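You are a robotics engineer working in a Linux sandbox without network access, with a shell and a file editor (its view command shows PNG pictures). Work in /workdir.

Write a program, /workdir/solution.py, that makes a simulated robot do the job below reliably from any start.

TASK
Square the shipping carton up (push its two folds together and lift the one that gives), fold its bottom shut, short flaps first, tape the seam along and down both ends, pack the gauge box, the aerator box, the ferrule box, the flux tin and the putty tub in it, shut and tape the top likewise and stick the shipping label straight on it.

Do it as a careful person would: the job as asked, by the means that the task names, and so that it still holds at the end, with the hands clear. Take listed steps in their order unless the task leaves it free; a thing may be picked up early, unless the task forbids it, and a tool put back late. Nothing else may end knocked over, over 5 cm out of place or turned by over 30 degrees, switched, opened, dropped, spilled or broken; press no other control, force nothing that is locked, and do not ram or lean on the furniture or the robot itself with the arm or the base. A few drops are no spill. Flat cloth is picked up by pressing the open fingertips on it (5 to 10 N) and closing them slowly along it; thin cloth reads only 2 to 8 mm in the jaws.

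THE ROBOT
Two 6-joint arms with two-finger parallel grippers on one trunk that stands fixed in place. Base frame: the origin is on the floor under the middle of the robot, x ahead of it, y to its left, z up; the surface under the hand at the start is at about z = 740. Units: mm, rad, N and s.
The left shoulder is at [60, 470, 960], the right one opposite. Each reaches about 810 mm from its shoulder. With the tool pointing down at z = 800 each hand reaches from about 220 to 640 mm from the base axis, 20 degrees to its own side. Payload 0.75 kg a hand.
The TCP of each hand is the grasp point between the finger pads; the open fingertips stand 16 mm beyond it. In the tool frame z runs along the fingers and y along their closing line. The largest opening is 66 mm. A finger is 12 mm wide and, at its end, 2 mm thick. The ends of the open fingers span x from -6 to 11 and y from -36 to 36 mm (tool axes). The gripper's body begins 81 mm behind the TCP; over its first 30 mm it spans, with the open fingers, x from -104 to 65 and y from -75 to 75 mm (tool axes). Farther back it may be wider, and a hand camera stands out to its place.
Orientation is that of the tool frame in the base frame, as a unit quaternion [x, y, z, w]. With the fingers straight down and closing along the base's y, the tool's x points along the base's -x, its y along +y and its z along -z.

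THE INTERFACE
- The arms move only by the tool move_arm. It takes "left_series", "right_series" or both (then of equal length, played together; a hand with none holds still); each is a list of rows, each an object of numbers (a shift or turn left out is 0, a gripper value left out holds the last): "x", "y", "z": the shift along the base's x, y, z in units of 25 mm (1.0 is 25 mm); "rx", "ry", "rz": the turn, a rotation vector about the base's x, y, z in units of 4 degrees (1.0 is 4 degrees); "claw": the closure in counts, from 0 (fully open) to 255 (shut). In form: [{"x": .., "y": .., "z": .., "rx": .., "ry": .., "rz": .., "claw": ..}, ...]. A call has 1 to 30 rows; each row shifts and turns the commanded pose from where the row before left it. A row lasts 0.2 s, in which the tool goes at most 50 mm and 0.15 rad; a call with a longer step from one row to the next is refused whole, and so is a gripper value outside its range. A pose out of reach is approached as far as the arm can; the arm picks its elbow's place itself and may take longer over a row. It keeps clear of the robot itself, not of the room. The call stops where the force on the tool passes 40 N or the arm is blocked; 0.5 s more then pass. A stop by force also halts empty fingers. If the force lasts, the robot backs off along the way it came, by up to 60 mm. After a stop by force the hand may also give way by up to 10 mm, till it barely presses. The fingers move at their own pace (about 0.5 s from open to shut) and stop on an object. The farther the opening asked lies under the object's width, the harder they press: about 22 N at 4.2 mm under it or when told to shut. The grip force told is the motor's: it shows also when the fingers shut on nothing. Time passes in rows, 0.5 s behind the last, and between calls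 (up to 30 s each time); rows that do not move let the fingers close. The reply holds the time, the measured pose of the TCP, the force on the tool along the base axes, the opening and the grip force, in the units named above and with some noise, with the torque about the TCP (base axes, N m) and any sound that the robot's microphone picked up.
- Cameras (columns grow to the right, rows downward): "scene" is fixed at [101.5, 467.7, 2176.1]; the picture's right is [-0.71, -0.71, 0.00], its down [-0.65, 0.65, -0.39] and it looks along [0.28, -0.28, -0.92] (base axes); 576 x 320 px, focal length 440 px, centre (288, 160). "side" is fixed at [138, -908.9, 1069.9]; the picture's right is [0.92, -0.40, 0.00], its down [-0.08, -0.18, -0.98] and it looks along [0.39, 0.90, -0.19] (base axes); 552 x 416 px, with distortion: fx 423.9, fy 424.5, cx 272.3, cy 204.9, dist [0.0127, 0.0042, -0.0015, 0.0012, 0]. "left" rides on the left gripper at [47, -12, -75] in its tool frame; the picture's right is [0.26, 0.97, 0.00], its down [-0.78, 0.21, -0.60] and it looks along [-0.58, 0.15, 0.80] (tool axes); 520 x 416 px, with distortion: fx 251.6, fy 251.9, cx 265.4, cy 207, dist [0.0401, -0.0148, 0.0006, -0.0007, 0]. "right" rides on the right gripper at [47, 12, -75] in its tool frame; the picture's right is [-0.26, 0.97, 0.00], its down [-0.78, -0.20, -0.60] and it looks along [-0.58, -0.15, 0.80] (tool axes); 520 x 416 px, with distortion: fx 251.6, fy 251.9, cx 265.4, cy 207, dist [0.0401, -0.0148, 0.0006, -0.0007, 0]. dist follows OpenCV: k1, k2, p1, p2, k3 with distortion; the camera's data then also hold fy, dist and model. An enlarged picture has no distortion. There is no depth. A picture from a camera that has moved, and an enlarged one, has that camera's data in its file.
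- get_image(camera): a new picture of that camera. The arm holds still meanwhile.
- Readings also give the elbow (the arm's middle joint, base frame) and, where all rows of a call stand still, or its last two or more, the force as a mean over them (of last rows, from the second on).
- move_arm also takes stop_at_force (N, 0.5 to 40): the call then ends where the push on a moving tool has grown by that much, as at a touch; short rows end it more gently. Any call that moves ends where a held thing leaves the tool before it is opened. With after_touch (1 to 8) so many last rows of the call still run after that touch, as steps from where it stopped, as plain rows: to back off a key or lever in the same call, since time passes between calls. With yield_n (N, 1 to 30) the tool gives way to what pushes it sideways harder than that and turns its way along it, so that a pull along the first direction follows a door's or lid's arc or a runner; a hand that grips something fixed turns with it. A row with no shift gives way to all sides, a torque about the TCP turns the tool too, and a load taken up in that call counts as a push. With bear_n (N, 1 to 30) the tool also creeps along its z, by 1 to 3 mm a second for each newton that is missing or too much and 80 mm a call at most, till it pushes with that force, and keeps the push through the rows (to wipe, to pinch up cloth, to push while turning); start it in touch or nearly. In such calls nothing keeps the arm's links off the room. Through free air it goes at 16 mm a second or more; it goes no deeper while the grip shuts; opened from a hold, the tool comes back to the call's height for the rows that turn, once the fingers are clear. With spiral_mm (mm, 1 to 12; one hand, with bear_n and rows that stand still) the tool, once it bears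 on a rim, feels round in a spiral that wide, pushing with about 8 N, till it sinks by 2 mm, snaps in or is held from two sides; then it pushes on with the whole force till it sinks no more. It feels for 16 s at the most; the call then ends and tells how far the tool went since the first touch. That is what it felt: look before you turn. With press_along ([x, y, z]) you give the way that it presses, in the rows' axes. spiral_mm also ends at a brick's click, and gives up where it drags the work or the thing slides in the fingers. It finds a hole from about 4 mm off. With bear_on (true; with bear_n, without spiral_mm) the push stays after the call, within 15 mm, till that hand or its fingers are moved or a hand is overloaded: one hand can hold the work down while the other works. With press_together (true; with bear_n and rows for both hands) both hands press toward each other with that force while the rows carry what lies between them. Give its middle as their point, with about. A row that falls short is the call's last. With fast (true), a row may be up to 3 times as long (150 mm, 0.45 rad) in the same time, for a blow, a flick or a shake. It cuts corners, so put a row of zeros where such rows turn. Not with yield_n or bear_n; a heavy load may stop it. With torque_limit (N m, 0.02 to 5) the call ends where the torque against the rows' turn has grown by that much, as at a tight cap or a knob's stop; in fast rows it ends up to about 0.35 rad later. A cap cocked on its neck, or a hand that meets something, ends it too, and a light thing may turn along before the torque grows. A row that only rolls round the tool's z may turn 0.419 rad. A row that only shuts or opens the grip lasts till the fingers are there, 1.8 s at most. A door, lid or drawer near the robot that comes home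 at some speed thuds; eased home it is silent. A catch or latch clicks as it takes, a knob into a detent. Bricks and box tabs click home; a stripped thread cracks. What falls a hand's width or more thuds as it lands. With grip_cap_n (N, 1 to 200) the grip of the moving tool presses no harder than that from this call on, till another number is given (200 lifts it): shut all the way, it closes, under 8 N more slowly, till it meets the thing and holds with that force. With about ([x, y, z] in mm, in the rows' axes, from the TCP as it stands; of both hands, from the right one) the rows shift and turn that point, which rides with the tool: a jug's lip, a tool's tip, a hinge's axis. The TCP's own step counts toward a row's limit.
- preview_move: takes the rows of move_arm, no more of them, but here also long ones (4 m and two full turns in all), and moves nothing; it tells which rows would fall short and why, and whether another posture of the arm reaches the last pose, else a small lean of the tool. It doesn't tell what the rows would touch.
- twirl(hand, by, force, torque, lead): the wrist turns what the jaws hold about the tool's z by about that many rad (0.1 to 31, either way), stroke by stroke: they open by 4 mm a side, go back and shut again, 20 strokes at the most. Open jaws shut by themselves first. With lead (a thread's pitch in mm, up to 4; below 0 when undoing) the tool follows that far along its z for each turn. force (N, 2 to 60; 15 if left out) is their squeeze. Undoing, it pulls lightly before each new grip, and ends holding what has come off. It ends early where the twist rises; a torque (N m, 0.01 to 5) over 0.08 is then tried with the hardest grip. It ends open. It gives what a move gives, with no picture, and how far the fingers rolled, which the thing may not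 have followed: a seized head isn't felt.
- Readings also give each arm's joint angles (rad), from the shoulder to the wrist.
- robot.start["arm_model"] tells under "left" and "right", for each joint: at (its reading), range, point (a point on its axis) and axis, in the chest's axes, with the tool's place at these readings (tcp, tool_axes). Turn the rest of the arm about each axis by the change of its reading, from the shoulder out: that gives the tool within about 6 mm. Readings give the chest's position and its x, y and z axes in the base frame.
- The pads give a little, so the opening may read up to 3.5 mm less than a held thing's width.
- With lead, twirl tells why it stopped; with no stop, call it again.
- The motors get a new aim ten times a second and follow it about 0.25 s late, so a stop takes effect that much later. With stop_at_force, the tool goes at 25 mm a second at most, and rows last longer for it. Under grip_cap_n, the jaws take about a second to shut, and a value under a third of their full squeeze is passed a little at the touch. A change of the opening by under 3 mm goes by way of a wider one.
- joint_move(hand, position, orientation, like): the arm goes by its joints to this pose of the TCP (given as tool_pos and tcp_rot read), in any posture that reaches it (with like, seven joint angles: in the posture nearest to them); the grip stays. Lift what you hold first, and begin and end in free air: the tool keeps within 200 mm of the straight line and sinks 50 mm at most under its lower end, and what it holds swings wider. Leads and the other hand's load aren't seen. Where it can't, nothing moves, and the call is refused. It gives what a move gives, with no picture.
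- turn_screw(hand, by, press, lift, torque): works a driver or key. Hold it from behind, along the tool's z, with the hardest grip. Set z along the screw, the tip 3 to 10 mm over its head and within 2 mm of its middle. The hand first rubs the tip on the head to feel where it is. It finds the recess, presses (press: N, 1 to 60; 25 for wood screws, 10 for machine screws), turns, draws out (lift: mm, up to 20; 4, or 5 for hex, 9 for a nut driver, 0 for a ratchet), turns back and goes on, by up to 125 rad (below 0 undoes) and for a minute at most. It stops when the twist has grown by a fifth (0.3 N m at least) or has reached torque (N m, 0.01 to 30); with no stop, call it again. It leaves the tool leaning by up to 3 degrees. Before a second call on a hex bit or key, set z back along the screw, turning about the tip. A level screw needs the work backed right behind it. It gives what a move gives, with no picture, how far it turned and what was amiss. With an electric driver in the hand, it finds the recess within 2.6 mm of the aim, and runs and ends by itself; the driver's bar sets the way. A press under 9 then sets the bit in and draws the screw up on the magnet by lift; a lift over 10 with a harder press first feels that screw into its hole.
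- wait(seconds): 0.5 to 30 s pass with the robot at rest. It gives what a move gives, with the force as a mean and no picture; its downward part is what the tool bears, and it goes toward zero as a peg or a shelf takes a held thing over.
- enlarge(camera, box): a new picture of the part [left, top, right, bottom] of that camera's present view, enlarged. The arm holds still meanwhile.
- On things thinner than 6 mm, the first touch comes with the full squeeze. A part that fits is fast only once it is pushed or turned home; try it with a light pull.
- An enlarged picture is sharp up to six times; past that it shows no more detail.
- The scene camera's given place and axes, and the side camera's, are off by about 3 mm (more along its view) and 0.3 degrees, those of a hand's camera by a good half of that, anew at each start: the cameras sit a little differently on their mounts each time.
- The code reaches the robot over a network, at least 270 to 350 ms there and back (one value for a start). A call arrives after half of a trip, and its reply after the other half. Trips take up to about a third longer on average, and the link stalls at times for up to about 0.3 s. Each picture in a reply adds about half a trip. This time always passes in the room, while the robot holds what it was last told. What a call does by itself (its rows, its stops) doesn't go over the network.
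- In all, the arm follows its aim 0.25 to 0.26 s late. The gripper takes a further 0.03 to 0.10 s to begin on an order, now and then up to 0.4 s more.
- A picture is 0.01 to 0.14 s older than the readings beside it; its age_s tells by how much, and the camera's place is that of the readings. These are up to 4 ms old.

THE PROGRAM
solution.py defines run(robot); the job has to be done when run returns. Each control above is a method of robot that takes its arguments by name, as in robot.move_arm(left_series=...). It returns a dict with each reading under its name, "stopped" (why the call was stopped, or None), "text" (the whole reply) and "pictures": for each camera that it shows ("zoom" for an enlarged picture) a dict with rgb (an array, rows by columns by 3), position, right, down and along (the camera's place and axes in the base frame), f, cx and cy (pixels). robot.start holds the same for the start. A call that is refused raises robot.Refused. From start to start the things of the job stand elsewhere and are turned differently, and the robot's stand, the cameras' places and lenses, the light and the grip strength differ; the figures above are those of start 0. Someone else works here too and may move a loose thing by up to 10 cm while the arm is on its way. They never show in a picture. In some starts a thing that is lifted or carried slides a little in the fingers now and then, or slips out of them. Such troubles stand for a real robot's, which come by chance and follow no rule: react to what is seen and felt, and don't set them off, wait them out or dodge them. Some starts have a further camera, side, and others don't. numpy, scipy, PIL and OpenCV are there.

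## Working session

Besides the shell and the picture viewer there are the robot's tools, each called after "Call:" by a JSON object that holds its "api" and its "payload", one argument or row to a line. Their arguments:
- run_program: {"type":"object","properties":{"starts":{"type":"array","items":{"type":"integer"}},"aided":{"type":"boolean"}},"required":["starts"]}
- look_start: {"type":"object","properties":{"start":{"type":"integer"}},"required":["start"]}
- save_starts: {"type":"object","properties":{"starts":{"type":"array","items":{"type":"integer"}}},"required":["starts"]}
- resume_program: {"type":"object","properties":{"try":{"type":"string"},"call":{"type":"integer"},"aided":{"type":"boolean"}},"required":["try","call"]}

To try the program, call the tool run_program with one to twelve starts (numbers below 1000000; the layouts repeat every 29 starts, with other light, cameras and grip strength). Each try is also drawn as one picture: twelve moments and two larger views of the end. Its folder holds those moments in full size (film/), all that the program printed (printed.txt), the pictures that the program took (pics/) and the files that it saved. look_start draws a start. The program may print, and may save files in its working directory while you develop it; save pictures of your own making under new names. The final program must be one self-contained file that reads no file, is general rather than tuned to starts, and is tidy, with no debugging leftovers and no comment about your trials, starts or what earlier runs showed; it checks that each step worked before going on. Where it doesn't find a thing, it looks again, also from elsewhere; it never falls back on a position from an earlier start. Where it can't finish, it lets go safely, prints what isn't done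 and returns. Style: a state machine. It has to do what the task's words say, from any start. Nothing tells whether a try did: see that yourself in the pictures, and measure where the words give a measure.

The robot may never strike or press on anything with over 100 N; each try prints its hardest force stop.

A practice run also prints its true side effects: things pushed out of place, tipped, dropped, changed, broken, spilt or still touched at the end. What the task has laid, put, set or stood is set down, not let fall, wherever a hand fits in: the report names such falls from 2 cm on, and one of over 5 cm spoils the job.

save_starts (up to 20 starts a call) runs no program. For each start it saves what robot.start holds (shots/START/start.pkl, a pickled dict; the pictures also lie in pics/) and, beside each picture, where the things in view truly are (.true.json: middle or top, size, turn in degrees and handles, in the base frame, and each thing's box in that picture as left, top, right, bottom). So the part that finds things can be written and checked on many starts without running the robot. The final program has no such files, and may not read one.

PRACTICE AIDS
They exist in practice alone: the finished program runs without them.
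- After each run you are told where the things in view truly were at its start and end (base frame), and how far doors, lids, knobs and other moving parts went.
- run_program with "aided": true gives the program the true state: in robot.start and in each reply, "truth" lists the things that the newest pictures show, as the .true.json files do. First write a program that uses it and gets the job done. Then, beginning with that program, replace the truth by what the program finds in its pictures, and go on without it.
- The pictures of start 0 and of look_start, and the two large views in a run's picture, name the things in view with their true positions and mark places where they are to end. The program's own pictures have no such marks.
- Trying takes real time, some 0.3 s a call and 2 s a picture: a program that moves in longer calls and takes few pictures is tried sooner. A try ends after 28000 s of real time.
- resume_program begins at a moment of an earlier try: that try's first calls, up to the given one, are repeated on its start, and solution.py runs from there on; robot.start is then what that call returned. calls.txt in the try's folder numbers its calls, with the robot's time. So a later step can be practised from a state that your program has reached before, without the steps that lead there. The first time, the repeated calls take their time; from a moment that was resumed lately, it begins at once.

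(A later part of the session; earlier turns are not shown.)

View /workdir/m0.png

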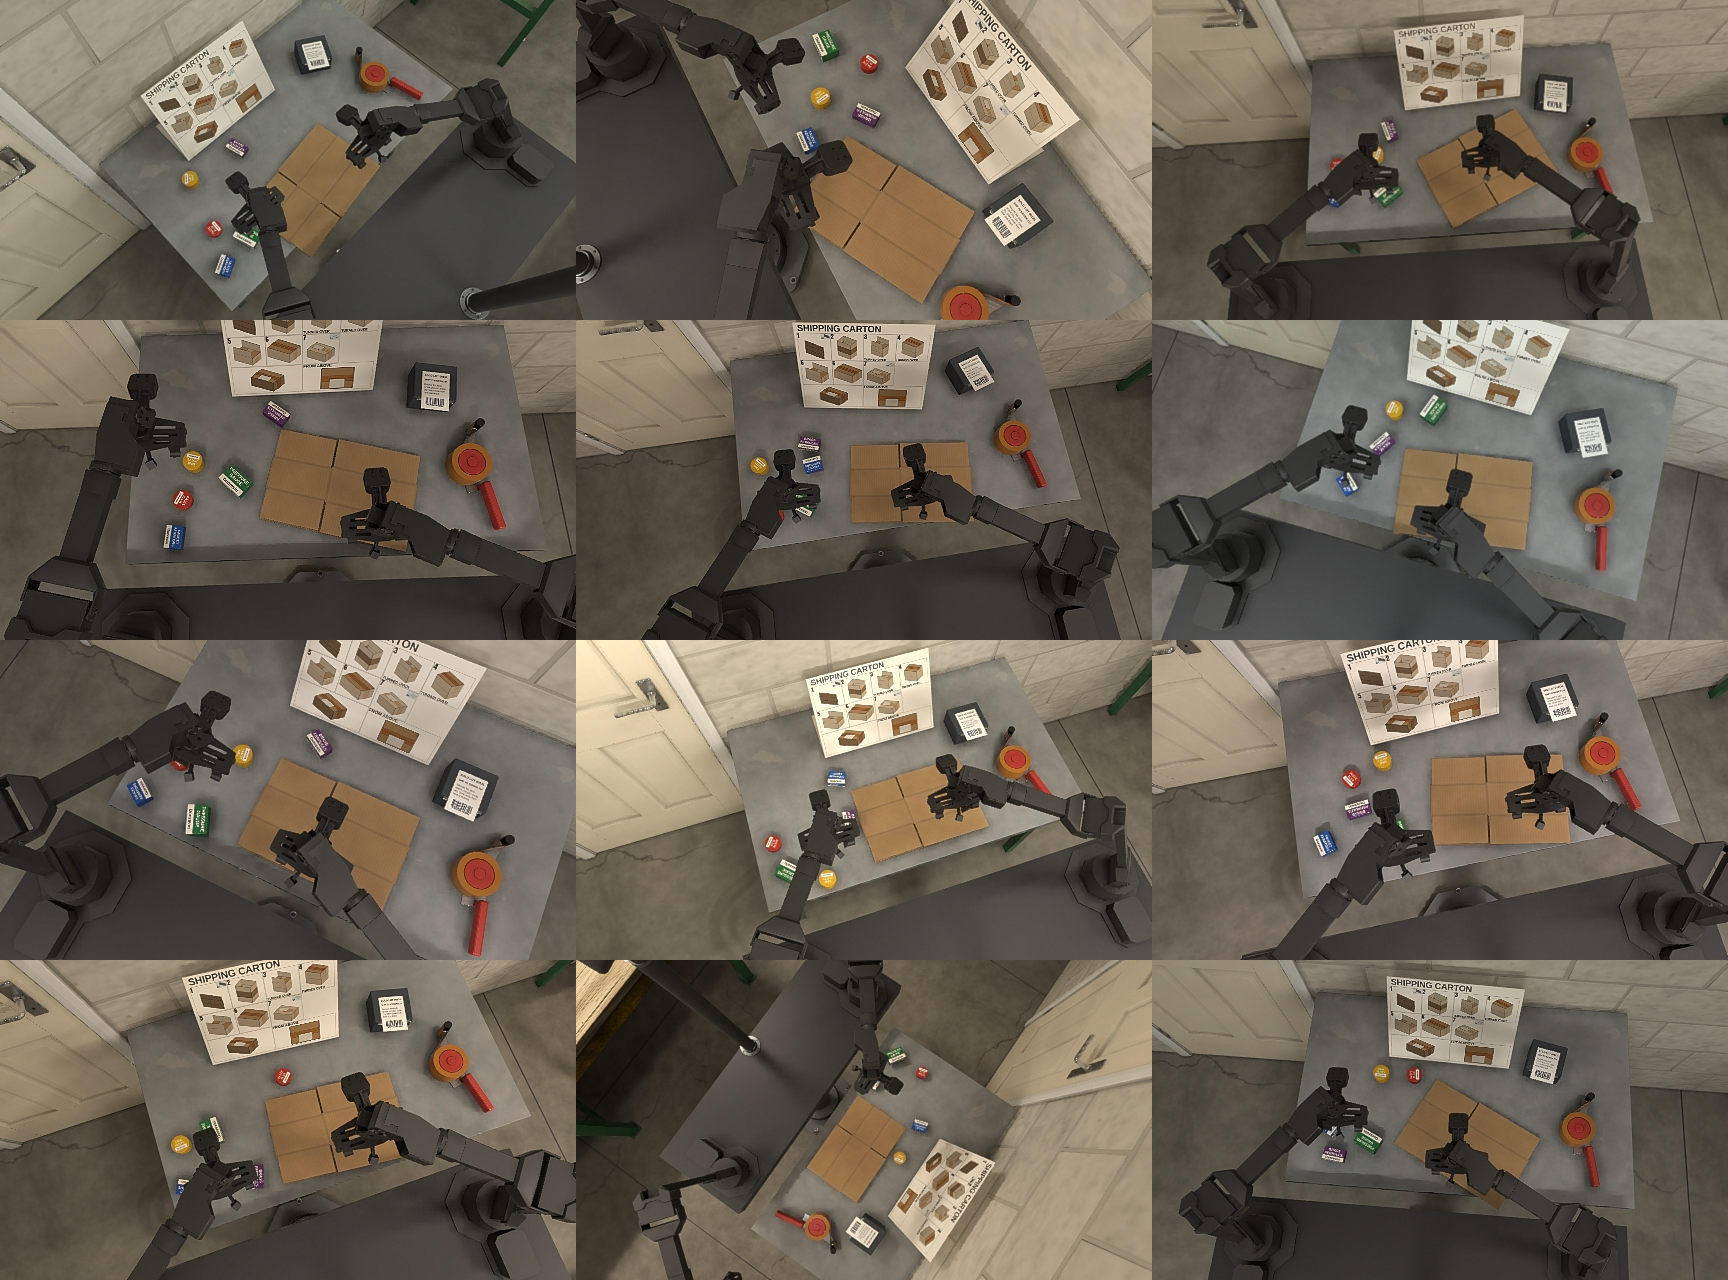

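View /workdir/m1.png

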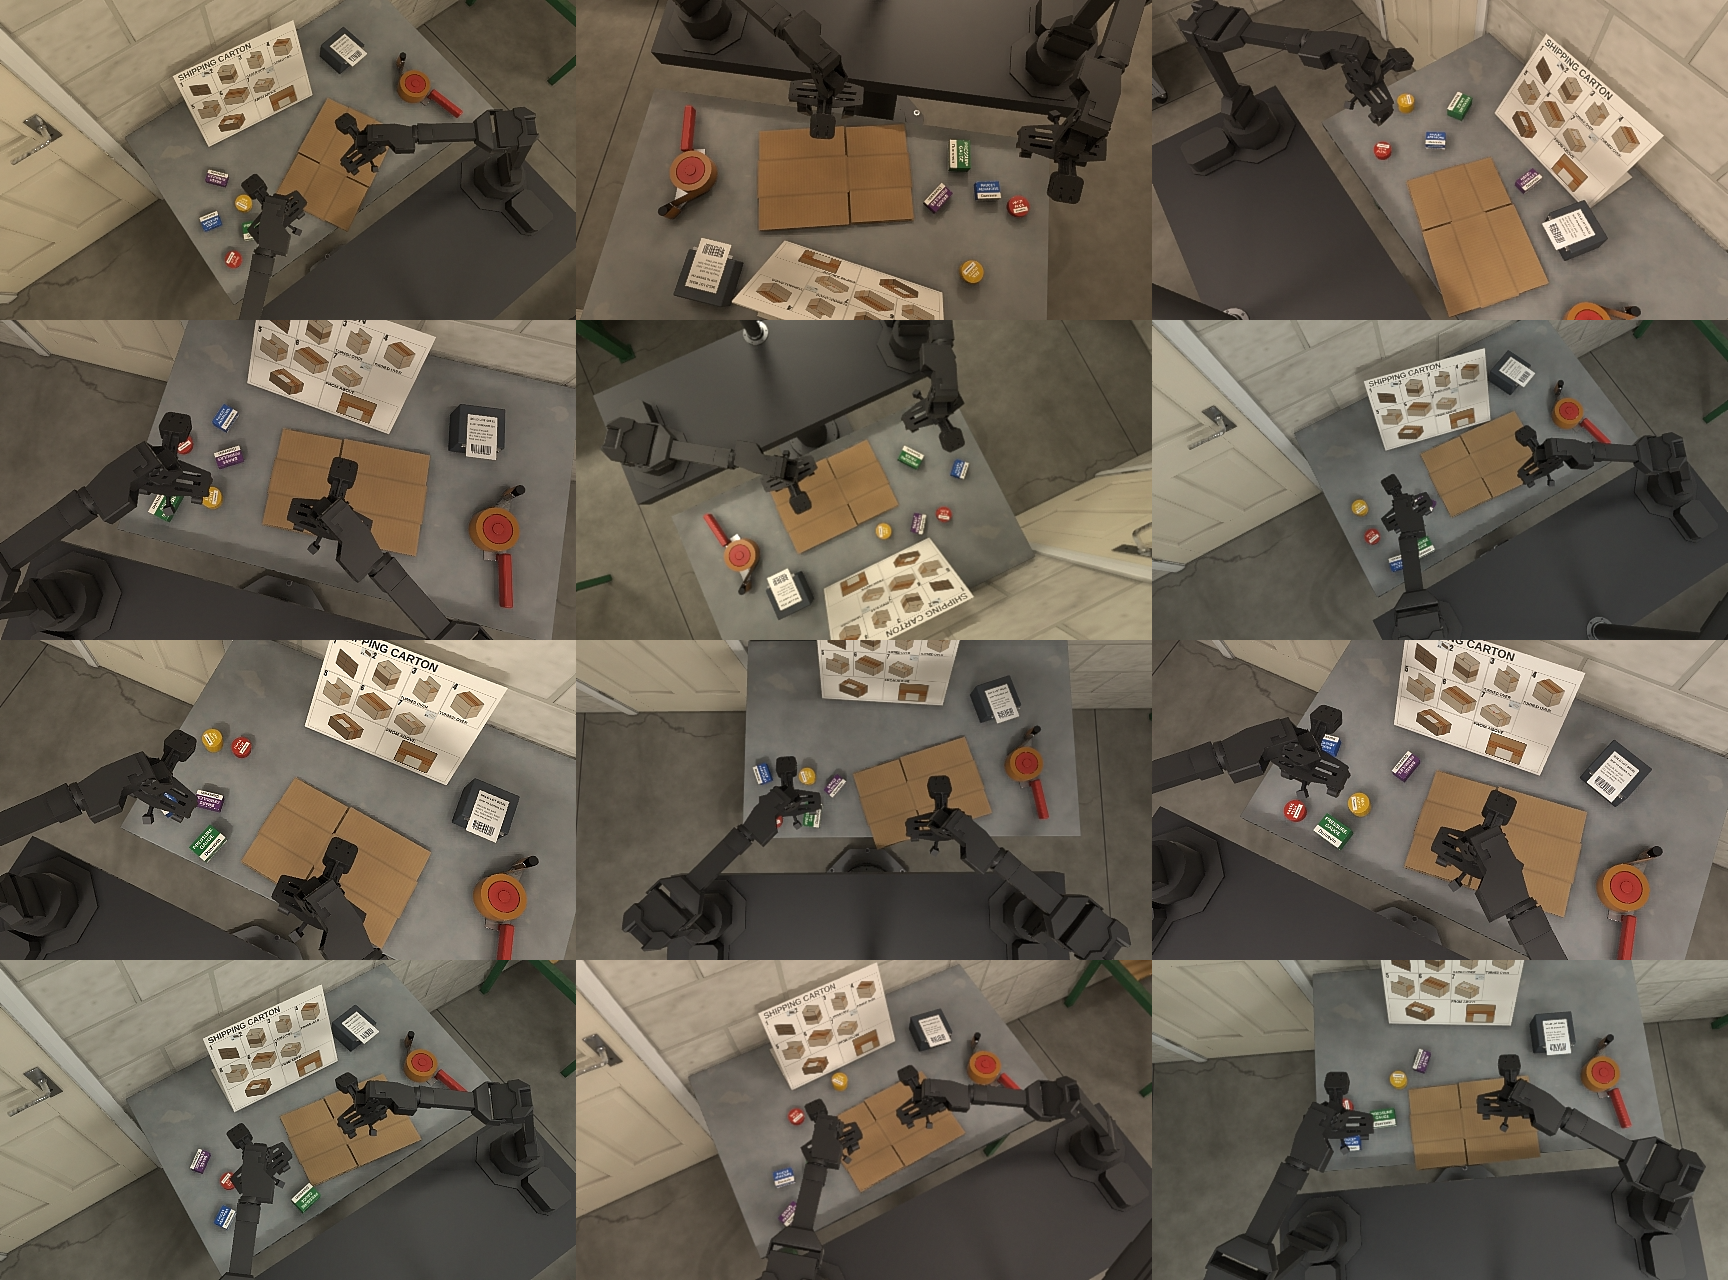

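```bash
cd /workdir; cat > solution.py <<'E'
import numpy as np, json
def run(robot):
    print([a for a in dir(robot) if not a.startswith('_')])
    print(json.dumps(robot.start.get('truth')))
    def z(cam,box):
        r=robot.enlarge(camera=cam,box=box)
        p=r['pictures']['zoom']
        print(cam,box,{k:(v if k!='rgb' else v.shape) for k,v in p.items()})
        return r
    r=z('side',[320,135,450,270])
    print(r['text'])
    z('side',[280,280,480,400])
    z('side',[380,230,500,320])
    z('side',[120,210,320,310])
    z('scene',[135,15,285,165])
    z('scene',[340,40,436,104])
    z('scene',[280,20,350,90])
    r=robot.move_arm(right_series=[{'y':-1.8,'x':0.2}]*9)
    print(r['text'])
    print(r.keys(), r['pictures'].keys())
    r=robot.get_image(camera='right')
    print(r['text'])
    print(json.dumps(r.get('truth')))
    r=robot.preview_move(right_series=[{'x':20}])
    print(r)
E
```

```text
(no output)
```

Call:
{"api": "run_program", "payload": {
  "starts": [0],
  "aided": true
}}

```text
start 0: the program ran to its end; ended at 7 s after 10 calls; force stops 0; side effects: none; picture: runs/003_start0/film.png
truly, at the start (base frame, mm): shipping carton middle [379.0, 128.0, 742.0], turned -83.0 degrees; gauge box middle [425.0, 324.0, 758.0], turned -163.0 degrees; shipping carton inside top [335.0, 122.0, 828.0], turned -83.0 degrees; aerator box middle [404.0, 440.0, 755.0], turned 118.0 degrees; ferrule box middle [682.0, 135.0, 754.0], turned -167.0 degrees; flux tin middle [520.0, 387.0, 752.0], turned -3.0 degrees; putty tub middle [704.0, 331.0, 759.0], turned 142.0 degrees; shipping label middle [733.0, -315.0, 815.0], turned -121.0 degrees; shipping carton left wall middle [375.0, 163.0, 749.0], turned to 2.0 degrees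 (shut 90.0, open 0.0); shipping carton left top flap middle [464.0, 174.0, 749.0], turned to 0.0 degrees (shut 90.0, open 0.0); shipping carton left bottom flap middle [285.0, 152.0, 749.0], turned to 0.0 degrees (shut 90.0, open 0.0); shipping carton front top flap middle [472.0, 139.0, 742.0], turned to 0.0 degrees (shut 90.0, open 0.0); shipping carton back bottom flap middle [306.0, -52.0, 752.0], turned to 0.0 degrees (shut 90.0, open 0.0); shipping carton front bottom flap middle [286.0, 117.0, 742.0], turned to 0.0 degrees (shut 90.0, open 0.0); shipping carton right bottom flap middle [314.0, -87.0, 745.0], turned to -0.0 degrees (shut 90.0, open 0.0); shipping carton back wall middle [399.0, -41.0, 752.0], turned to 178.0 degrees (shut 90.0, open 0.0)
truly, at the end (base frame, mm): shipping carton middle [379.0, 128.0, 742.0], turned -83.0 degrees; gauge box middle [425.0, 324.0, 758.0], turned -163.0 degrees; shipping carton inside top [335.0, 122.0, 828.0], turned -83.0 degrees; aerator box middle [404.0, 440.0, 755.0], turned 118.0 degrees; ferrule box middle [682.0, 135.0, 754.0], turned -167.0 degrees; flux tin middle [520.0, 387.0, 752.0], turned -3.0 degrees; putty tub middle [704.0, 331.0, 759.0], turned 142.0 degrees; shipping label middle [733.0, -315.0, 815.0], turned -121.0 degrees; shipping carton left wall middle [375.0, 163.0, 749.0], turned to 2.0 degrees (shut 90.0, open 0.0); shipping carton left top flap middle [464.0, 174.0, 749.0], turned to 0.0 degrees (shut 90.0, open 0.0); shipping carton left bottom flap middle [285.0, 152.0, 749.0], turned to 0.0 degrees (shut 90.0, open 0.0); shipping carton front top flap middle [472.0, 139.0, 742.0], turned to 0.0 degrees (shut 90.0, open 0.0); shipping carton front bottom flap middle [286.0, 117.0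, 742.0], turned to 0.0 degrees (shut 90.0, open 0.0); red tape gun middle [494.0, -441.0, 769.0], turned 10.0 degrees; shipping carton back wall middle [399.0, -41.0, 752.0], turned to 178.0 degrees (shut 90.0, open 0.0); shipping carton back top flap middle [493.0, -29.0, 752.0], turned to 0.0 degrees (shut 90.0, open 0.0)
truly, parts that move: shipping carton left wall turns from 90 (shut) to 0 (open) degrees: 2 at the start, 2 to 2 on the way, 2 at the end; shipping carton left top flap turns from 90 (shut) to 0 (open) degrees: 0 at the start, 0 to 0 on the way, 0 at the end; shipping carton left bottom flap turns from 90 (shut) to 0 (open) degrees: 0 at the start, 0 to 0 on the way, 0 at the end; shipping carton front top flap turns from 90 (shut) to 0 (open) degrees: 0 at the start, 0 to 0 on the way, 0 at the end; shipping carton back bottom flap turns from 90 (shut) to 0 (open) degrees: 0 at the start, 0 to 0 on the way, 0 at the end; shipping carton front bottom flap turns from 90 (shut) to 0 (open) degrees: 0 at the start, 0 to 0 on the way, 0 at the end; shipping carton right bottom flap turns from 90 (shut) to 0 (open) degrees: -0 at the start, -0 to -0 on the way, -0 at the end; shipping carton back wall turns from 90 (shut) to 0 (open) degrees: 178 at the start, 178 to 178 on the way, 178 at the end
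p': [335.0, 122.0, 828.0], 'size': [228.0, 158.0], 'yaw': -83.0}, {'name': 'aerator box', 'centre': [404.0, 440.0, 755.0], 'size': [60.0, 45.0, 30.0], 'yaw': 118.0, 'tilt': 0, 'foot_top_z': [740.0, 770.0]}, {'name': 'ferrule box', 'centre': [682.0, 135.0, 754.0], 'size': [70.0, 40.0, 28.0], 'yaw': -167.0, 'tilt': 0, 'foot_top_z': [740.0, 768.0]}, {'name': 'flux tin', 'centre': [520.0, 387.0, 752.0], 'size': [54.0, 54.0, 24.0], 'yaw': -3.0, 'tilt': 0, 'foot_top_z': [740.0, 764.0]}, {'name': 'putty tub', 'centre': [704.0, 331.0, 759.0], 'size': [54.0, 54.0, 38.0], 'yaw': 142.0, 'tilt': 0, 'foot_top_z': [740.0, 778.0]}, {'name': 'shipping label', 'centre': [733.0, -315.0, 815.0], 'size': [76.0, 114.0, 0.0], 'yaw': -121.0, 'tilt': 0, 'foot_top_z': [814.0, 816.0]}, {'name': 'shipping carton left wall', 'centre': [375.0, 163.0, 749.0], 'moves': 'turns', 'axis': [-0.99, -0.12, 0.0], 'pivot': [385.0, 78.0, 750.0], 'now': 2.0, 'shut_open': [90.0, 0.0]}, {'name': 'shipping carton left top flap', 'centre': [464.0, 174.0, 749.0], 'handles': [[498.0, 178.0, 749.0]], 'moves': 'turns', 'axis': [-0.12, 0.99, -0.03], 'pivot': [421.0, 168.0, 749.0], 'now': 0.0, 'shut_open': [90.0, 0.0]}, {'name': 'shipping carton left bottom flap', 'centre': [285.0, 152.0, 749.0], 'handles': [[254.0, 120.0, 750.0]], 'moves': 'turns', 'axis': [0.12, -0.99, 0.03], 'pivot': [328.0, 157.0, 749.0], 'now': 0.0, 'shut_open': [90.0, 0.0]}, {'name': 'shipping carton front top flap', 'centre': [472.0, 139.0, 742.0], 'handles': [[506.0, 144.0, 742.0]], 'moves': 'turns', 'axis': [0.12, -0.99, 0.0], 'pivot': [429.0, 134.0, 742.0], 'now': 0.0, 'shut_open': [90.0, 0.0]}, {'name': 'shipping carton front bottom flap', 'centre': [286.0, 117.0, 742.0], 'handles': [[246.0, 151.0, 742.0]], 'moves': 'turns', 'axis': [-0.12, 0.99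, 0.0], 'pivot': [329.0, 122.0, 742.0], 'now': 0.0, 'shut_open': [90.0, 0.0]}, {'name': 'red tape gun', 'centre': [494.0, -441.0, 769.0], 'size': [307.0, 125.0, 58.0], 'yaw': 10.0, 'tilt': 0, 'foot_top_z': [740.0, 798.0], 'handles': [[405.0, -474.0, 769.0]]}, {'name': 'shipping carton back wall', 'centre': [399.0, -41.0, 752.0], 'moves': 'turns', 'axis': [-0.99, -0.12, 0.0], 'pivot': [414.0, -160.0, 750.0], 'now': 178.0, 'shut_open': [90.0, 0.0]}, {'name': 'shipping carton back top flap', 'centre': [493.0, -29.0, 752.0], 'handles': [[527.0, -25.0, 752.0]], 'moves': 'turns', 'axis': [-0.12, 0.99, 0.0], 'pivot': [450.0, -35.0, 752.0], 'now': 0.0, 'shut_open': [90.0, 0.0]}], 'pictures': {}}
```

```bash
cd /workdir; ls -R runs/003_start0; cut -c1-600 runs/003_start0/printed.txt; cat runs/003_start0/calls.txt
```

```text
runs/003_start0:
calls.txt
film
film.png
pics
printed.txt
solution.py

runs/003_start0/film:
00_0s.png
01_0s.png
02_0s.png
03_6s.png
04_6s.png
05_6s.png
06_6s.png
07_6s.png
08_6s.png
09_7s.png
10_7s.png
11_7s.png

runs/003_start0/pics:
000_left.json
000_left.png
000_right.json
000_right.png
000_scene.json
000_scene.png
000_side.json
000_side.png
001_zoom.json
001_zoom.png
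002_zoom.json
002_zoom.png
003_zoom.json
003_zoom.png
004_zoom.json
004_zoom.png
005_zoom.json
005_zoom.png
006_zoom.json
006_zoom.png
007_zoom.json
007_zoom.png
010_right.json
010_right.png
['Refused', 'start']
[{"name": "shipping carton", "centre": [379.0, 128.0, 742.0], "size": [240.0, 101.0, 4.0], "yaw": -83.0, "tilt": 0, "foot_top_z": [740.0, 743.0]}, {"name": "gauge box", "centre": [425.0, 324.0, 758.0], "size": [78.0, 54.0, 36.0], "yaw": -163.0, "tilt": 0, "foot_top_z": [740.0, 776.0]}, {"name": "shipping carton inside", "top": [335.0, 122.0, 828.0], "size": [228.0, 158.0], "yaw": -83.0}, {"name": "aerator box", "centre": [404.0, 440.0, 755.0], "size": [60.0, 45.0, 30.0], "yaw": 118.0, "tilt": 0, "foot_top_z": [740.0, 770.0]}, {"name": "ferrule box", "centre": [682.0, 135.0, 754.0], "size": [70
side [320, 135, 450, 270] {'position': array([ 138. , -908.9, 1069.9]), 'right': array([ 0.9165, -0.4001,  0.    ]), 'down': array([-0.0777, -0.1779, -0.981 ]), 'along': array([ 0.3925,  0.899 , -0.1941]), 'f': 1312.6, 'cx': -71.9, 'cy': 215.8, 'age_s': 0.035, 'rgb': (417, 552, 3)}
3.10 times; it has an f, cx and cy of its own
side [280, 280, 480, 400] {'position': array([ 138. , -908.9, 1069.9]), 'right': array([ 0.9165, -0.4001,  0.    ]), 'down': array([-0.0777, -0.1779, -0.981 ]), 'along': array([ 0.3925,  0.899 , -0.1941]), 'f': 1175.2, 'cx': -21.0, 'cy': -165.1, 'age_s': 0.05, 'rgb': (417, 552, 3)}
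side [380, 230, 500, 320] {'position': array([ 138. , -908.9, 1069.9]), 'right': array([ 0.9165, -0.4001,  0.    ]), 'down': array([-0.0777, -0.1779, -0.981 ]), 'along': array([ 0.3925,  0.899 , -0.1941]), 'f': 1967.9, 'cx': -499.0, 'cy': -116.3, 'age_s': 0.028, 'rgb': (417, 552, 3)}
side [120, 210, 320, 310] {'position': array([ 138. , -908.9, 1069.9]), 'right': array([ 0.9165, -0.4001,  0.    ]), 'down': array([-0.0777, -0.1779, -0.981 ]), 'along': array([ 0.3925,  0.899 , -0.1941]), 'f': 1170.5, 'cx': 420.3, 'cy': 56.5, 'age_s': 0.032, 'rgb': (417, 552, 3)}
scene [135, 15, 285, 165] {'position': array([ 101.5,  467.7, 2176.1]), 'right': array([-0.7085, -0.7057,  0.    ]), 'down': array([-0.6493,  0.6518, -0.3919]), 'along': array([ 0.2766, -0.2777, -0.92  ]), 'f': 937.8, 'cx': 454.4, 'cy': 309.3, 'age_s': 0.046, 'rgb': (320, 576, 3)}
scene [340, 40, 436, 104] {'position': array([ 101.5,  467.7, 2176.1]), 'right': array([-0.7085, -0.7057,  0.    ]), 'down': array([-0.6493,  0.6518, -0.3919]), 'along': array([ 0.2766, -0.2777, -0.92  ]), 'f': 2198.0, 'cx': -212.0, 'cy': 600.0, 'age_s': 0.047, 'rgb': (320, 576, 3)}
scene [280, 20, 350, 90] {'position': array([ 101.5,  467.7, 2176.1]), 'right': array([-0.7085, -0.7057,  0.    ]), 'down': array([-0.6493,  0.6518, -0.3919]), 'along': array([ 0.2766, -0.2777, -0.92  ]), 'f': 2009.6, 'cx': 164.6, 'cy': 640.0, 'age_s': 0.038, 'rgb': (320, 576, 3)}
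t: 6.0
left_tool_pos: [377.8, 295.5, 989.3]
left_tcp_rot: [0.001, 1.0, 0.006, -0.007]
left_contact_force: [-0.8, 0.9, -0.7]
left_torque: [-0.06, -0.06, -0.03]
left_gripper_width: 65.8
left_finger_force: 0.1
left_joint angles: [0.504, 0.049, 0.0, 1.751, -0.003, 1.361, 0.503]
left_elbow: [127.6, 434.1, 1255.9]
right_tool_pos: [330.9, -433.2, 1063.8]
right_tcp_rot: [-0.002, 1.0, 0.0, -0.009]
right_contact_force: [5.9, 1.3, 2.8]
right_torque: [-0.07, 0.01, -0.13]
right_gripper_width: 66.2
right_finger_force: 0.1
right_joint angles: [0.133, -0.272, 0.0, 1.848, 0.002, 1.583, 0.129]
right_elbow: [35.7, -471.1, 1263.9]
right joints allow a turn about the tool's z of: [2.793, -3.142]
chest position: [0.1, -0.1, 960.1]
chest axes: [[1.0, 0.0, 0.0], [0.0, 1.0, 0.0], [0.0, 0.0, 1.0]]
dict_keys(['stopped', 'text', 't', 'left_tool_pos', 'left_tcp_rot', 'left_contact_force', 'left_torque', 'left_gripper_width', 'left_finger_force', 'left_joint angles', 'left_elbow', 'right_tool_pos', 'right_tcp_rot', 'right_contact_force', 'right_torque', 'right_gripper_width', 'right_finger_force', 'right_joint angles', 'right_elbow', "right joints allow a turn about the tool's z of", 'chest position', 'chest axes', 'truth', 'pictures']) dict_keys([])
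taken
[{"name": "shipping carton", "centre": [379.0, 128.0, 742.0], "size": [240.0, 101.0, 4.0], "yaw": -83.0, "tilt": 0, "foot_top_z": [740.0, 743.0]}, {"name": "gauge box", "centre": [425.0, 324.0, 758.0], "size": [78.0, 54.0, 36.0], "yaw": -163.0, "tilt": 0, "foot_top_z": [740.0, 776.0]}, {"name": "shipping carton inside", "top": [335.0, 122.0, 828.0], "size": [228.0, 158.0], "yaw": -83.0}, {"name": "aerator box", "centre": [404.0, 440.0, 755.0], "size": [60.0, 45.0, 30.0], "yaw": 118.0, "tilt": 0, "foot_top_z": [740.0, 770.0]}, {"name": "ferrule box", "centre": [682.0, 135.0, 754.0], "size": [70
{'stopped': None, 'text': 'right hand would fall short: row 1 (row 1: the arm is stretched; short by 250.0 mm and 0.0 rad; no clear posture reaches the last pose from here)', 'right hand would fall short': 'row 1 (row 1: the arm is stretched; short by 250.0 mm and 0.0 rad; no clear posture reaches the last pose from here)', 'truth': [{'name': 'shipping carton', 'centre': [379.0, 128.0, 742.0], 'size': [240.0, 101.0, 4.0], 'yaw': -83.0, 'tilt': 0, 'foot_top_z': [740.0, 743.0]}, {'name': 'gauge box', 'centre': [425.0, 324.0, 758.0], 'size': [78.0, 54.0, 36.0], 'yaw': -163.0, 'tilt': 0, 'foot_top
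1 0.2 s enlarge
2 0.7 s enlarge
3 1.2 s enlarge
4 1.7 s enlarge
5 2.2 s enlarge
6 2.7 s enlarge
7 3.2 s enlarge
8 6.0 s move_arm
9 6.3 s get_image
10 6.8 s preview_move
```

View /workdir/runs/003_start0/film.png

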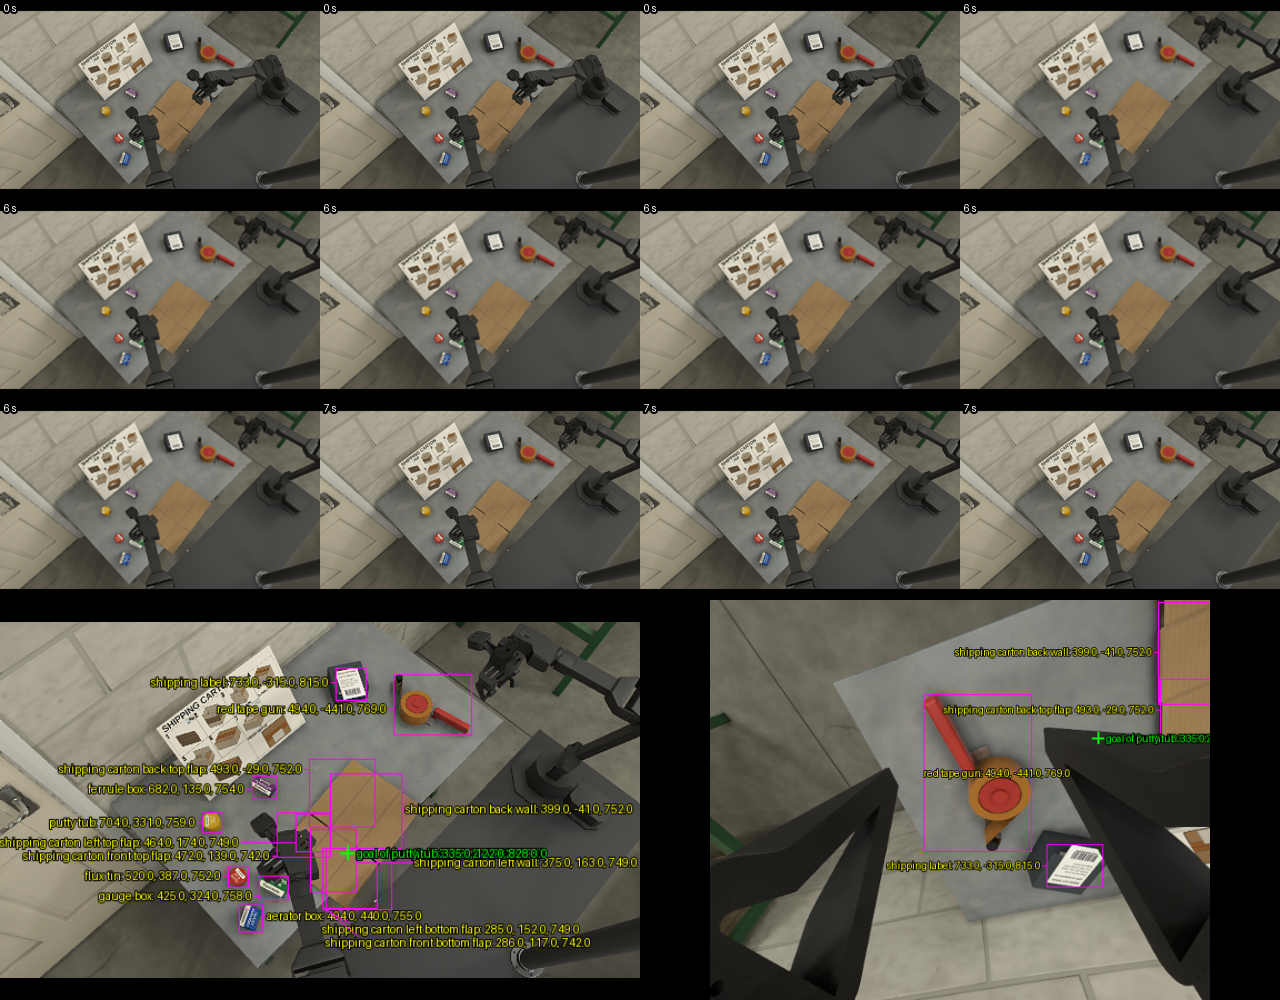

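```bash
cd /workdir; cat > mont.py <<'E'
import sys, glob
from PIL import Image, ImageDraw
def mont(files,out,cols=3,scale=1.0):
    ims=[Image.open(f).convert('RGB') for f in files]
    ims=[im.resize((int(im.width*scale),int(im.height*scale)),Image.LANCZOS) for im in ims]
    w=max(i.width for i in ims); h=max(i.height for i in ims)
    rows=(len(ims)+cols-1)//cols
    W=Image.new('RGB',(w*cols,h*rows))
    for j,im in enumerate(ims):
        d=ImageDraw.Draw(im); d.rectangle([0,0,120,12],fill=(0,0,0)); d.text((2,0),files[j].split('/')[-1],fill=(255,255,0))
        W.paste(im,((j%cols)*w,(j//cols)*h))
    W.save(out)
if __name__=='__main__':
    mont(sys.argv[3:],'m.png',int(sys.argv[1]),float(sys.argv[2]))
E
python3 mont.py 3 1 runs/003_start0/pics/00[1-7]*.png runs/003_start0/pics/010*.png
```

```text
(no output)
```

View /workdir/m.png

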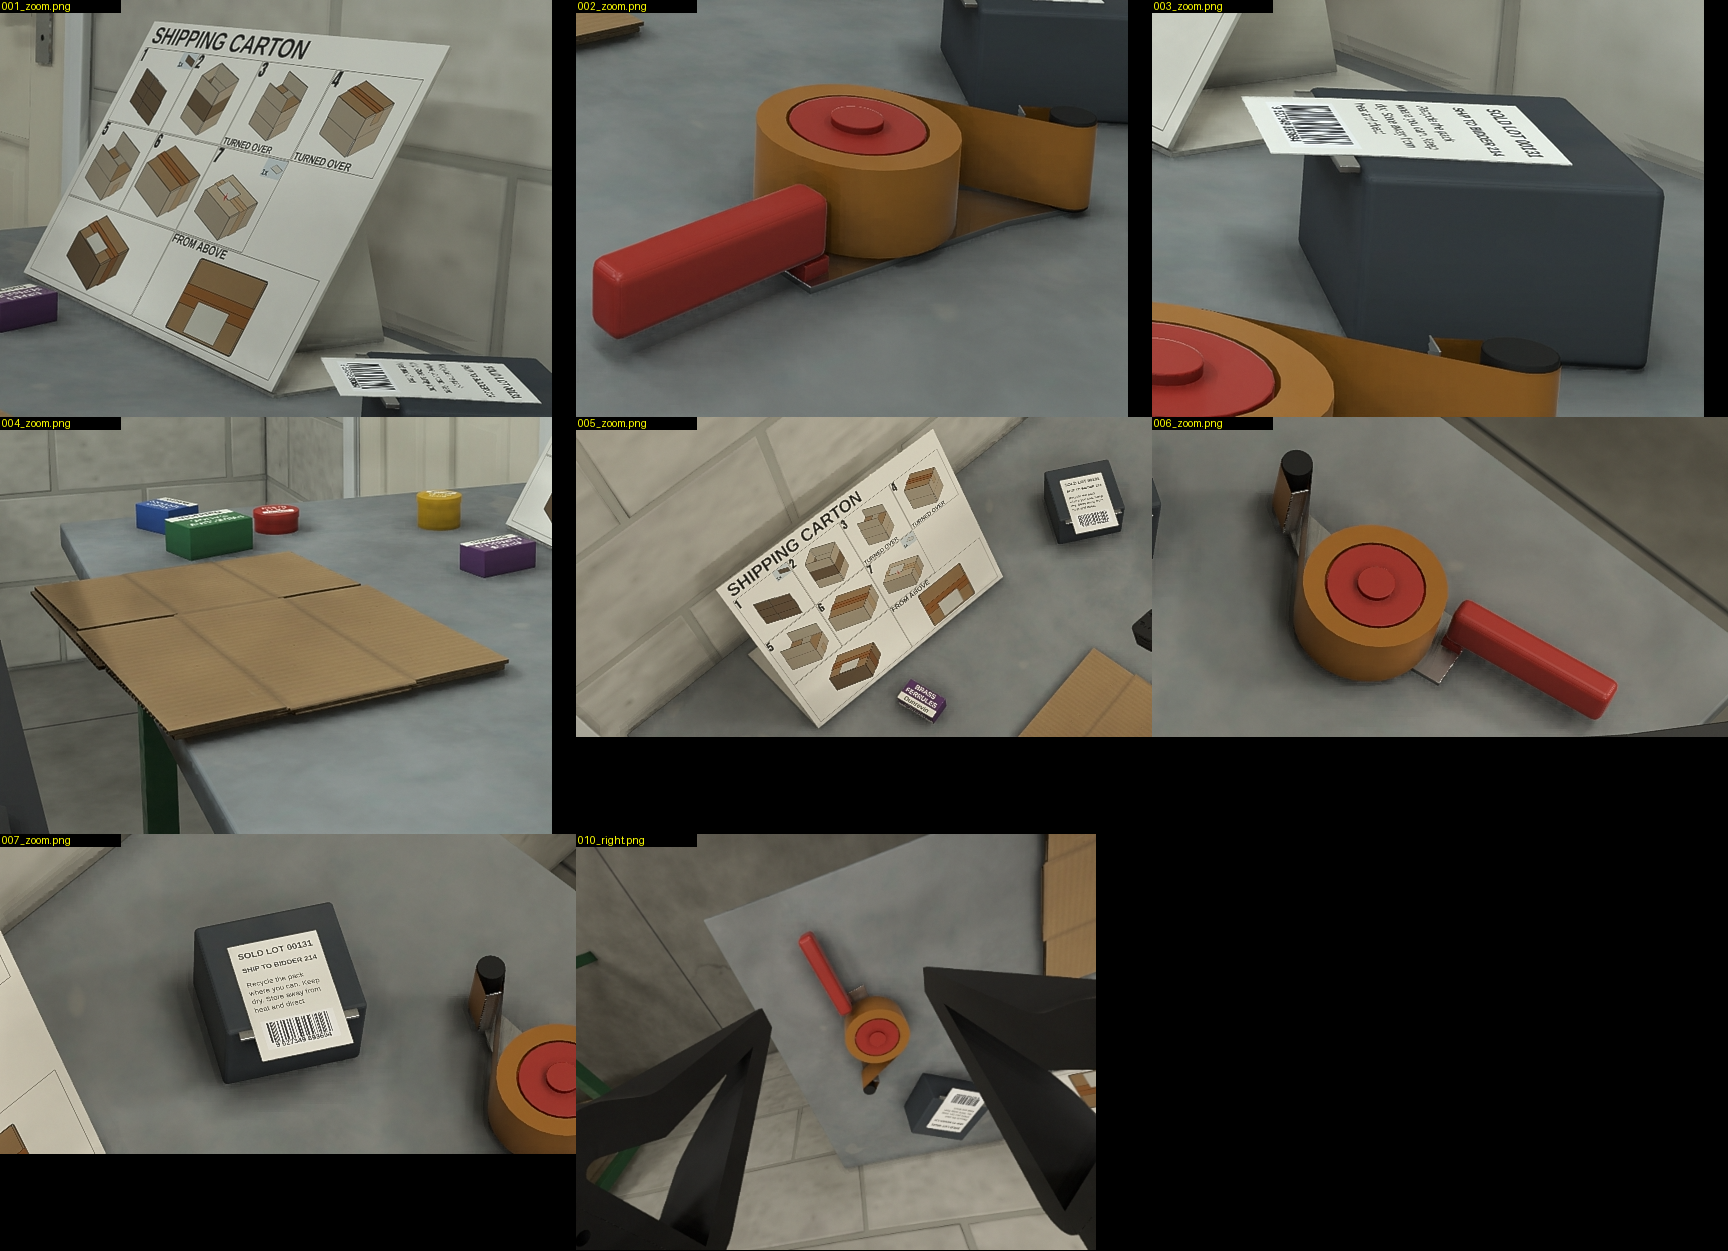

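```bash
cd /workdir; cat > solution.py <<'E'
import numpy as np, json
from scipy.spatial.transform import Rotation as Ro
def run(robot):
    def z(cam,box):
        r=robot.enlarge(camera=cam,box=box)
        return r
    # card cells
    for b in ([345,145,395,195],[385,148,445,198],[330,175,390,225],[365,180,425,230],[325,205,415,270]):
        z('side',b)
    for b in ([150,60,246,114],[200,20,296,74],[150,100,246,154],[200,65,296,119]):
        z('scene',b)
    r=robot.move_arm(right_series=[{'y':-1.8,'x':0.9,'z':-0.5}]*9)
    print(r['text'])
    r=robot.get_image(camera='right')
    r=robot.move_arm(right_series=[{'z':-0.5}]*6)
    print(r['text'])
    r=robot.get_image(camera='right')
    z('right',[180,100,380,260])
    z('side',[400,290,480,350])
    z('side',[340,300,420,370])
    z('scene',[345,40,385,80])
    z('scene',[365,65,425,105])
E
```

```text
(no output)
```

Call:
{"api": "run_program", "payload": {
  "starts": [0],
  "aided": true
}}

```text
start 0: the program crashed; ended at 5 s after 10 calls; force stops 0; side effects: none; picture: runs/004_start0/film.png
truly, at the start (base frame, mm): shipping carton middle [379.0, 128.0, 742.0], turned -83.0 degrees; gauge box middle [425.0, 324.0, 758.0], turned -163.0 degrees; shipping carton inside top [335.0, 122.0, 828.0], turned -83.0 degrees; aerator box middle [404.0, 440.0, 755.0], turned 118.0 degrees; ferrule box middle [682.0, 135.0, 754.0], turned -167.0 degrees; flux tin middle [520.0, 387.0, 752.0], turned -3.0 degrees; putty tub middle [704.0, 331.0, 759.0], turned 142.0 degrees; shipping label middle [733.0, -315.0, 815.0], turned -121.0 degrees; shipping carton left wall middle [375.0, 163.0, 749.0], turned to 2.0 degrees (shut 90.0, open 0.0); shipping carton left top flap middle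 [464.0, 174.0, 749.0], turned to 0.0 degrees (shut 90.0, open 0.0); shipping carton left bottom flap middle [285.0, 152.0, 749.0], turned to 0.0 degrees (shut 90.0, open 0.0); shipping carton front top flap middle [472.0, 139.0, 742.0], turned to 0.0 degrees (shut 90.0, open 0.0); shipping carton back bottom flap middle [306.0, -52.0, 752.0], turned to 0.0 degrees (shut 90.0, open 0.0); shipping carton front bottom flap middle [286.0, 117.0, 742.0], turned to 0.0 degrees (shut 90.0, open 0.0); shipping carton right bottom flap middle [314.0, -87.0, 745.0], turned to -0.0 degrees (shut 90.0, open 0.0); shipping carton back wall middle [399.0, -41.0, 752.0], turned to 178.0 degrees (shut 90.0, open 0.0)
truly, at the end (base frame, mm): shipping carton middle [379.0, 128.0, 742.0], turned -83.0 degrees; gauge box middle [425.0, 324.0, 758.0], turned -163.0 degrees; shipping carton inside top [335.0, 122.0, 828.0], turned -83.0 degrees; aerator box middle [404.0, 440.0, 755.0], turned 118.0 degrees; ferrule box middle [682.0, 135.0, 754.0], turned -167.0 degrees; flux tin middle [520.0, 387.0, 752.0], turned -3.0 degrees; putty tub middle [704.0, 331.0, 759.0], turned 142.0 degrees; shipping label middle [733.0, -315.0, 815.0], turned -121.0 degrees; shipping carton left wall middle [375.0, 163.0, 749.0], turned to 2.0 degrees (shut 90.0, open 0.0); shipping carton left top flap middle [464.0, 174.0, 749.0], turned to 0.0 degrees (shut 90.0, open 0.0); shipping carton left bottom flap middle [285.0, 152.0, 749.0], turned to 0.0 degrees (shut 90.0, open 0.0); shipping carton front top flap middle [472.0, 139.0, 742.0], turned to 0.0 degrees (shut 90.0, open 0.0); shipping carton back bottom flap middle [306.0, -52.0, 752.0], turned to 0.0 degrees (shut 90.0, open 0.0); shipping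 carton front bottom flap middle [286.0, 117.0, 742.0], turned to 0.0 degrees (shut 90.0, open 0.0); shipping carton right bottom flap middle [314.0, -87.0, 745.0], turned to -0.0 degrees (shut 90.0, open 0.0); shipping carton back wall middle [399.0, -41.0, 752.0], turned to 178.0 degrees (shut 90.0, open 0.0)
truly, parts that move: shipping carton left wall turns from 90 (shut) to 0 (open) degrees: 2 at the start, 2 to 2 on the way, 2 at the end; shipping carton left top flap turns from 90 (shut) to 0 (open) degrees: 0 at the start, 0 to 0 on the way, 0 at the end; shipping carton left bottom flap turns from 90 (shut) to 0 (open) degrees: 0 at the start, 0 to 0 on the way, 0 at the end; shipping carton front top flap turns from 90 (shut) to 0 (open) degrees: 0 at the start, 0 to 0 on the way, 0 at the end; shipping carton back bottom flap turns from 90 (shut) to 0 (open) degrees: 0 at the start, 0 to 0 on the way, 0 at the end; shipping carton front bottom flap turns from 90 (shut) to 0 (open) degrees: 0 at the start, 0 to 0 on the way, 0 at the end; shipping carton right bottom flap turns from 90 (shut) to 0 (open) degrees: -0 at the start, -0 to -0 on the way, -0 at the end; shipping carton back wall turns from 90 (shut) to 0 (open) degrees: 178 at the start, 178 to 178 on the way, 178 at the end
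Traceback (most recent call last):
  File "solution.py", line 12, in run
    r=robot.move_arm(right_series=[{'y':-1.8,'x':0.9,'z':-0.5}]*9)
Refused: row 1 steps farther than a row can; nothing moved
```

```bash
cd /workdir; d=$(ls -d runs/* | tail -1); echo $d; python3 mont.py 3 1 $d/pics/00[1-9]*.png; cp m.png m0.png; python3 mont.py 3 1 $d/pics/01*.png
```

```text
runs/004_start0Traceback (most recent call last):
  File "/workdir/mont.py", line 14, in <module>
    mont(sys.argv[3:],'m.png',int(sys.argv[1]),float(sys.argv[2]))
    ~~~~^^^^^^^^^^^^^^^^^^^^^^^^^^^^^^^^^^^^^^^^^^^^^^^^^^^^^^^^^^
  File "/workdir/mont.py", line 4, in mont
    ims=[Image.open(f).convert('RGB') for f in files]
         ~~~~~~~~~~^^^
    fp = builtins.open(filename, "rb")
FileNotFoundError: [Errno 2] No such file or directory: 'runs/004_start0/pics/01*.png'
```

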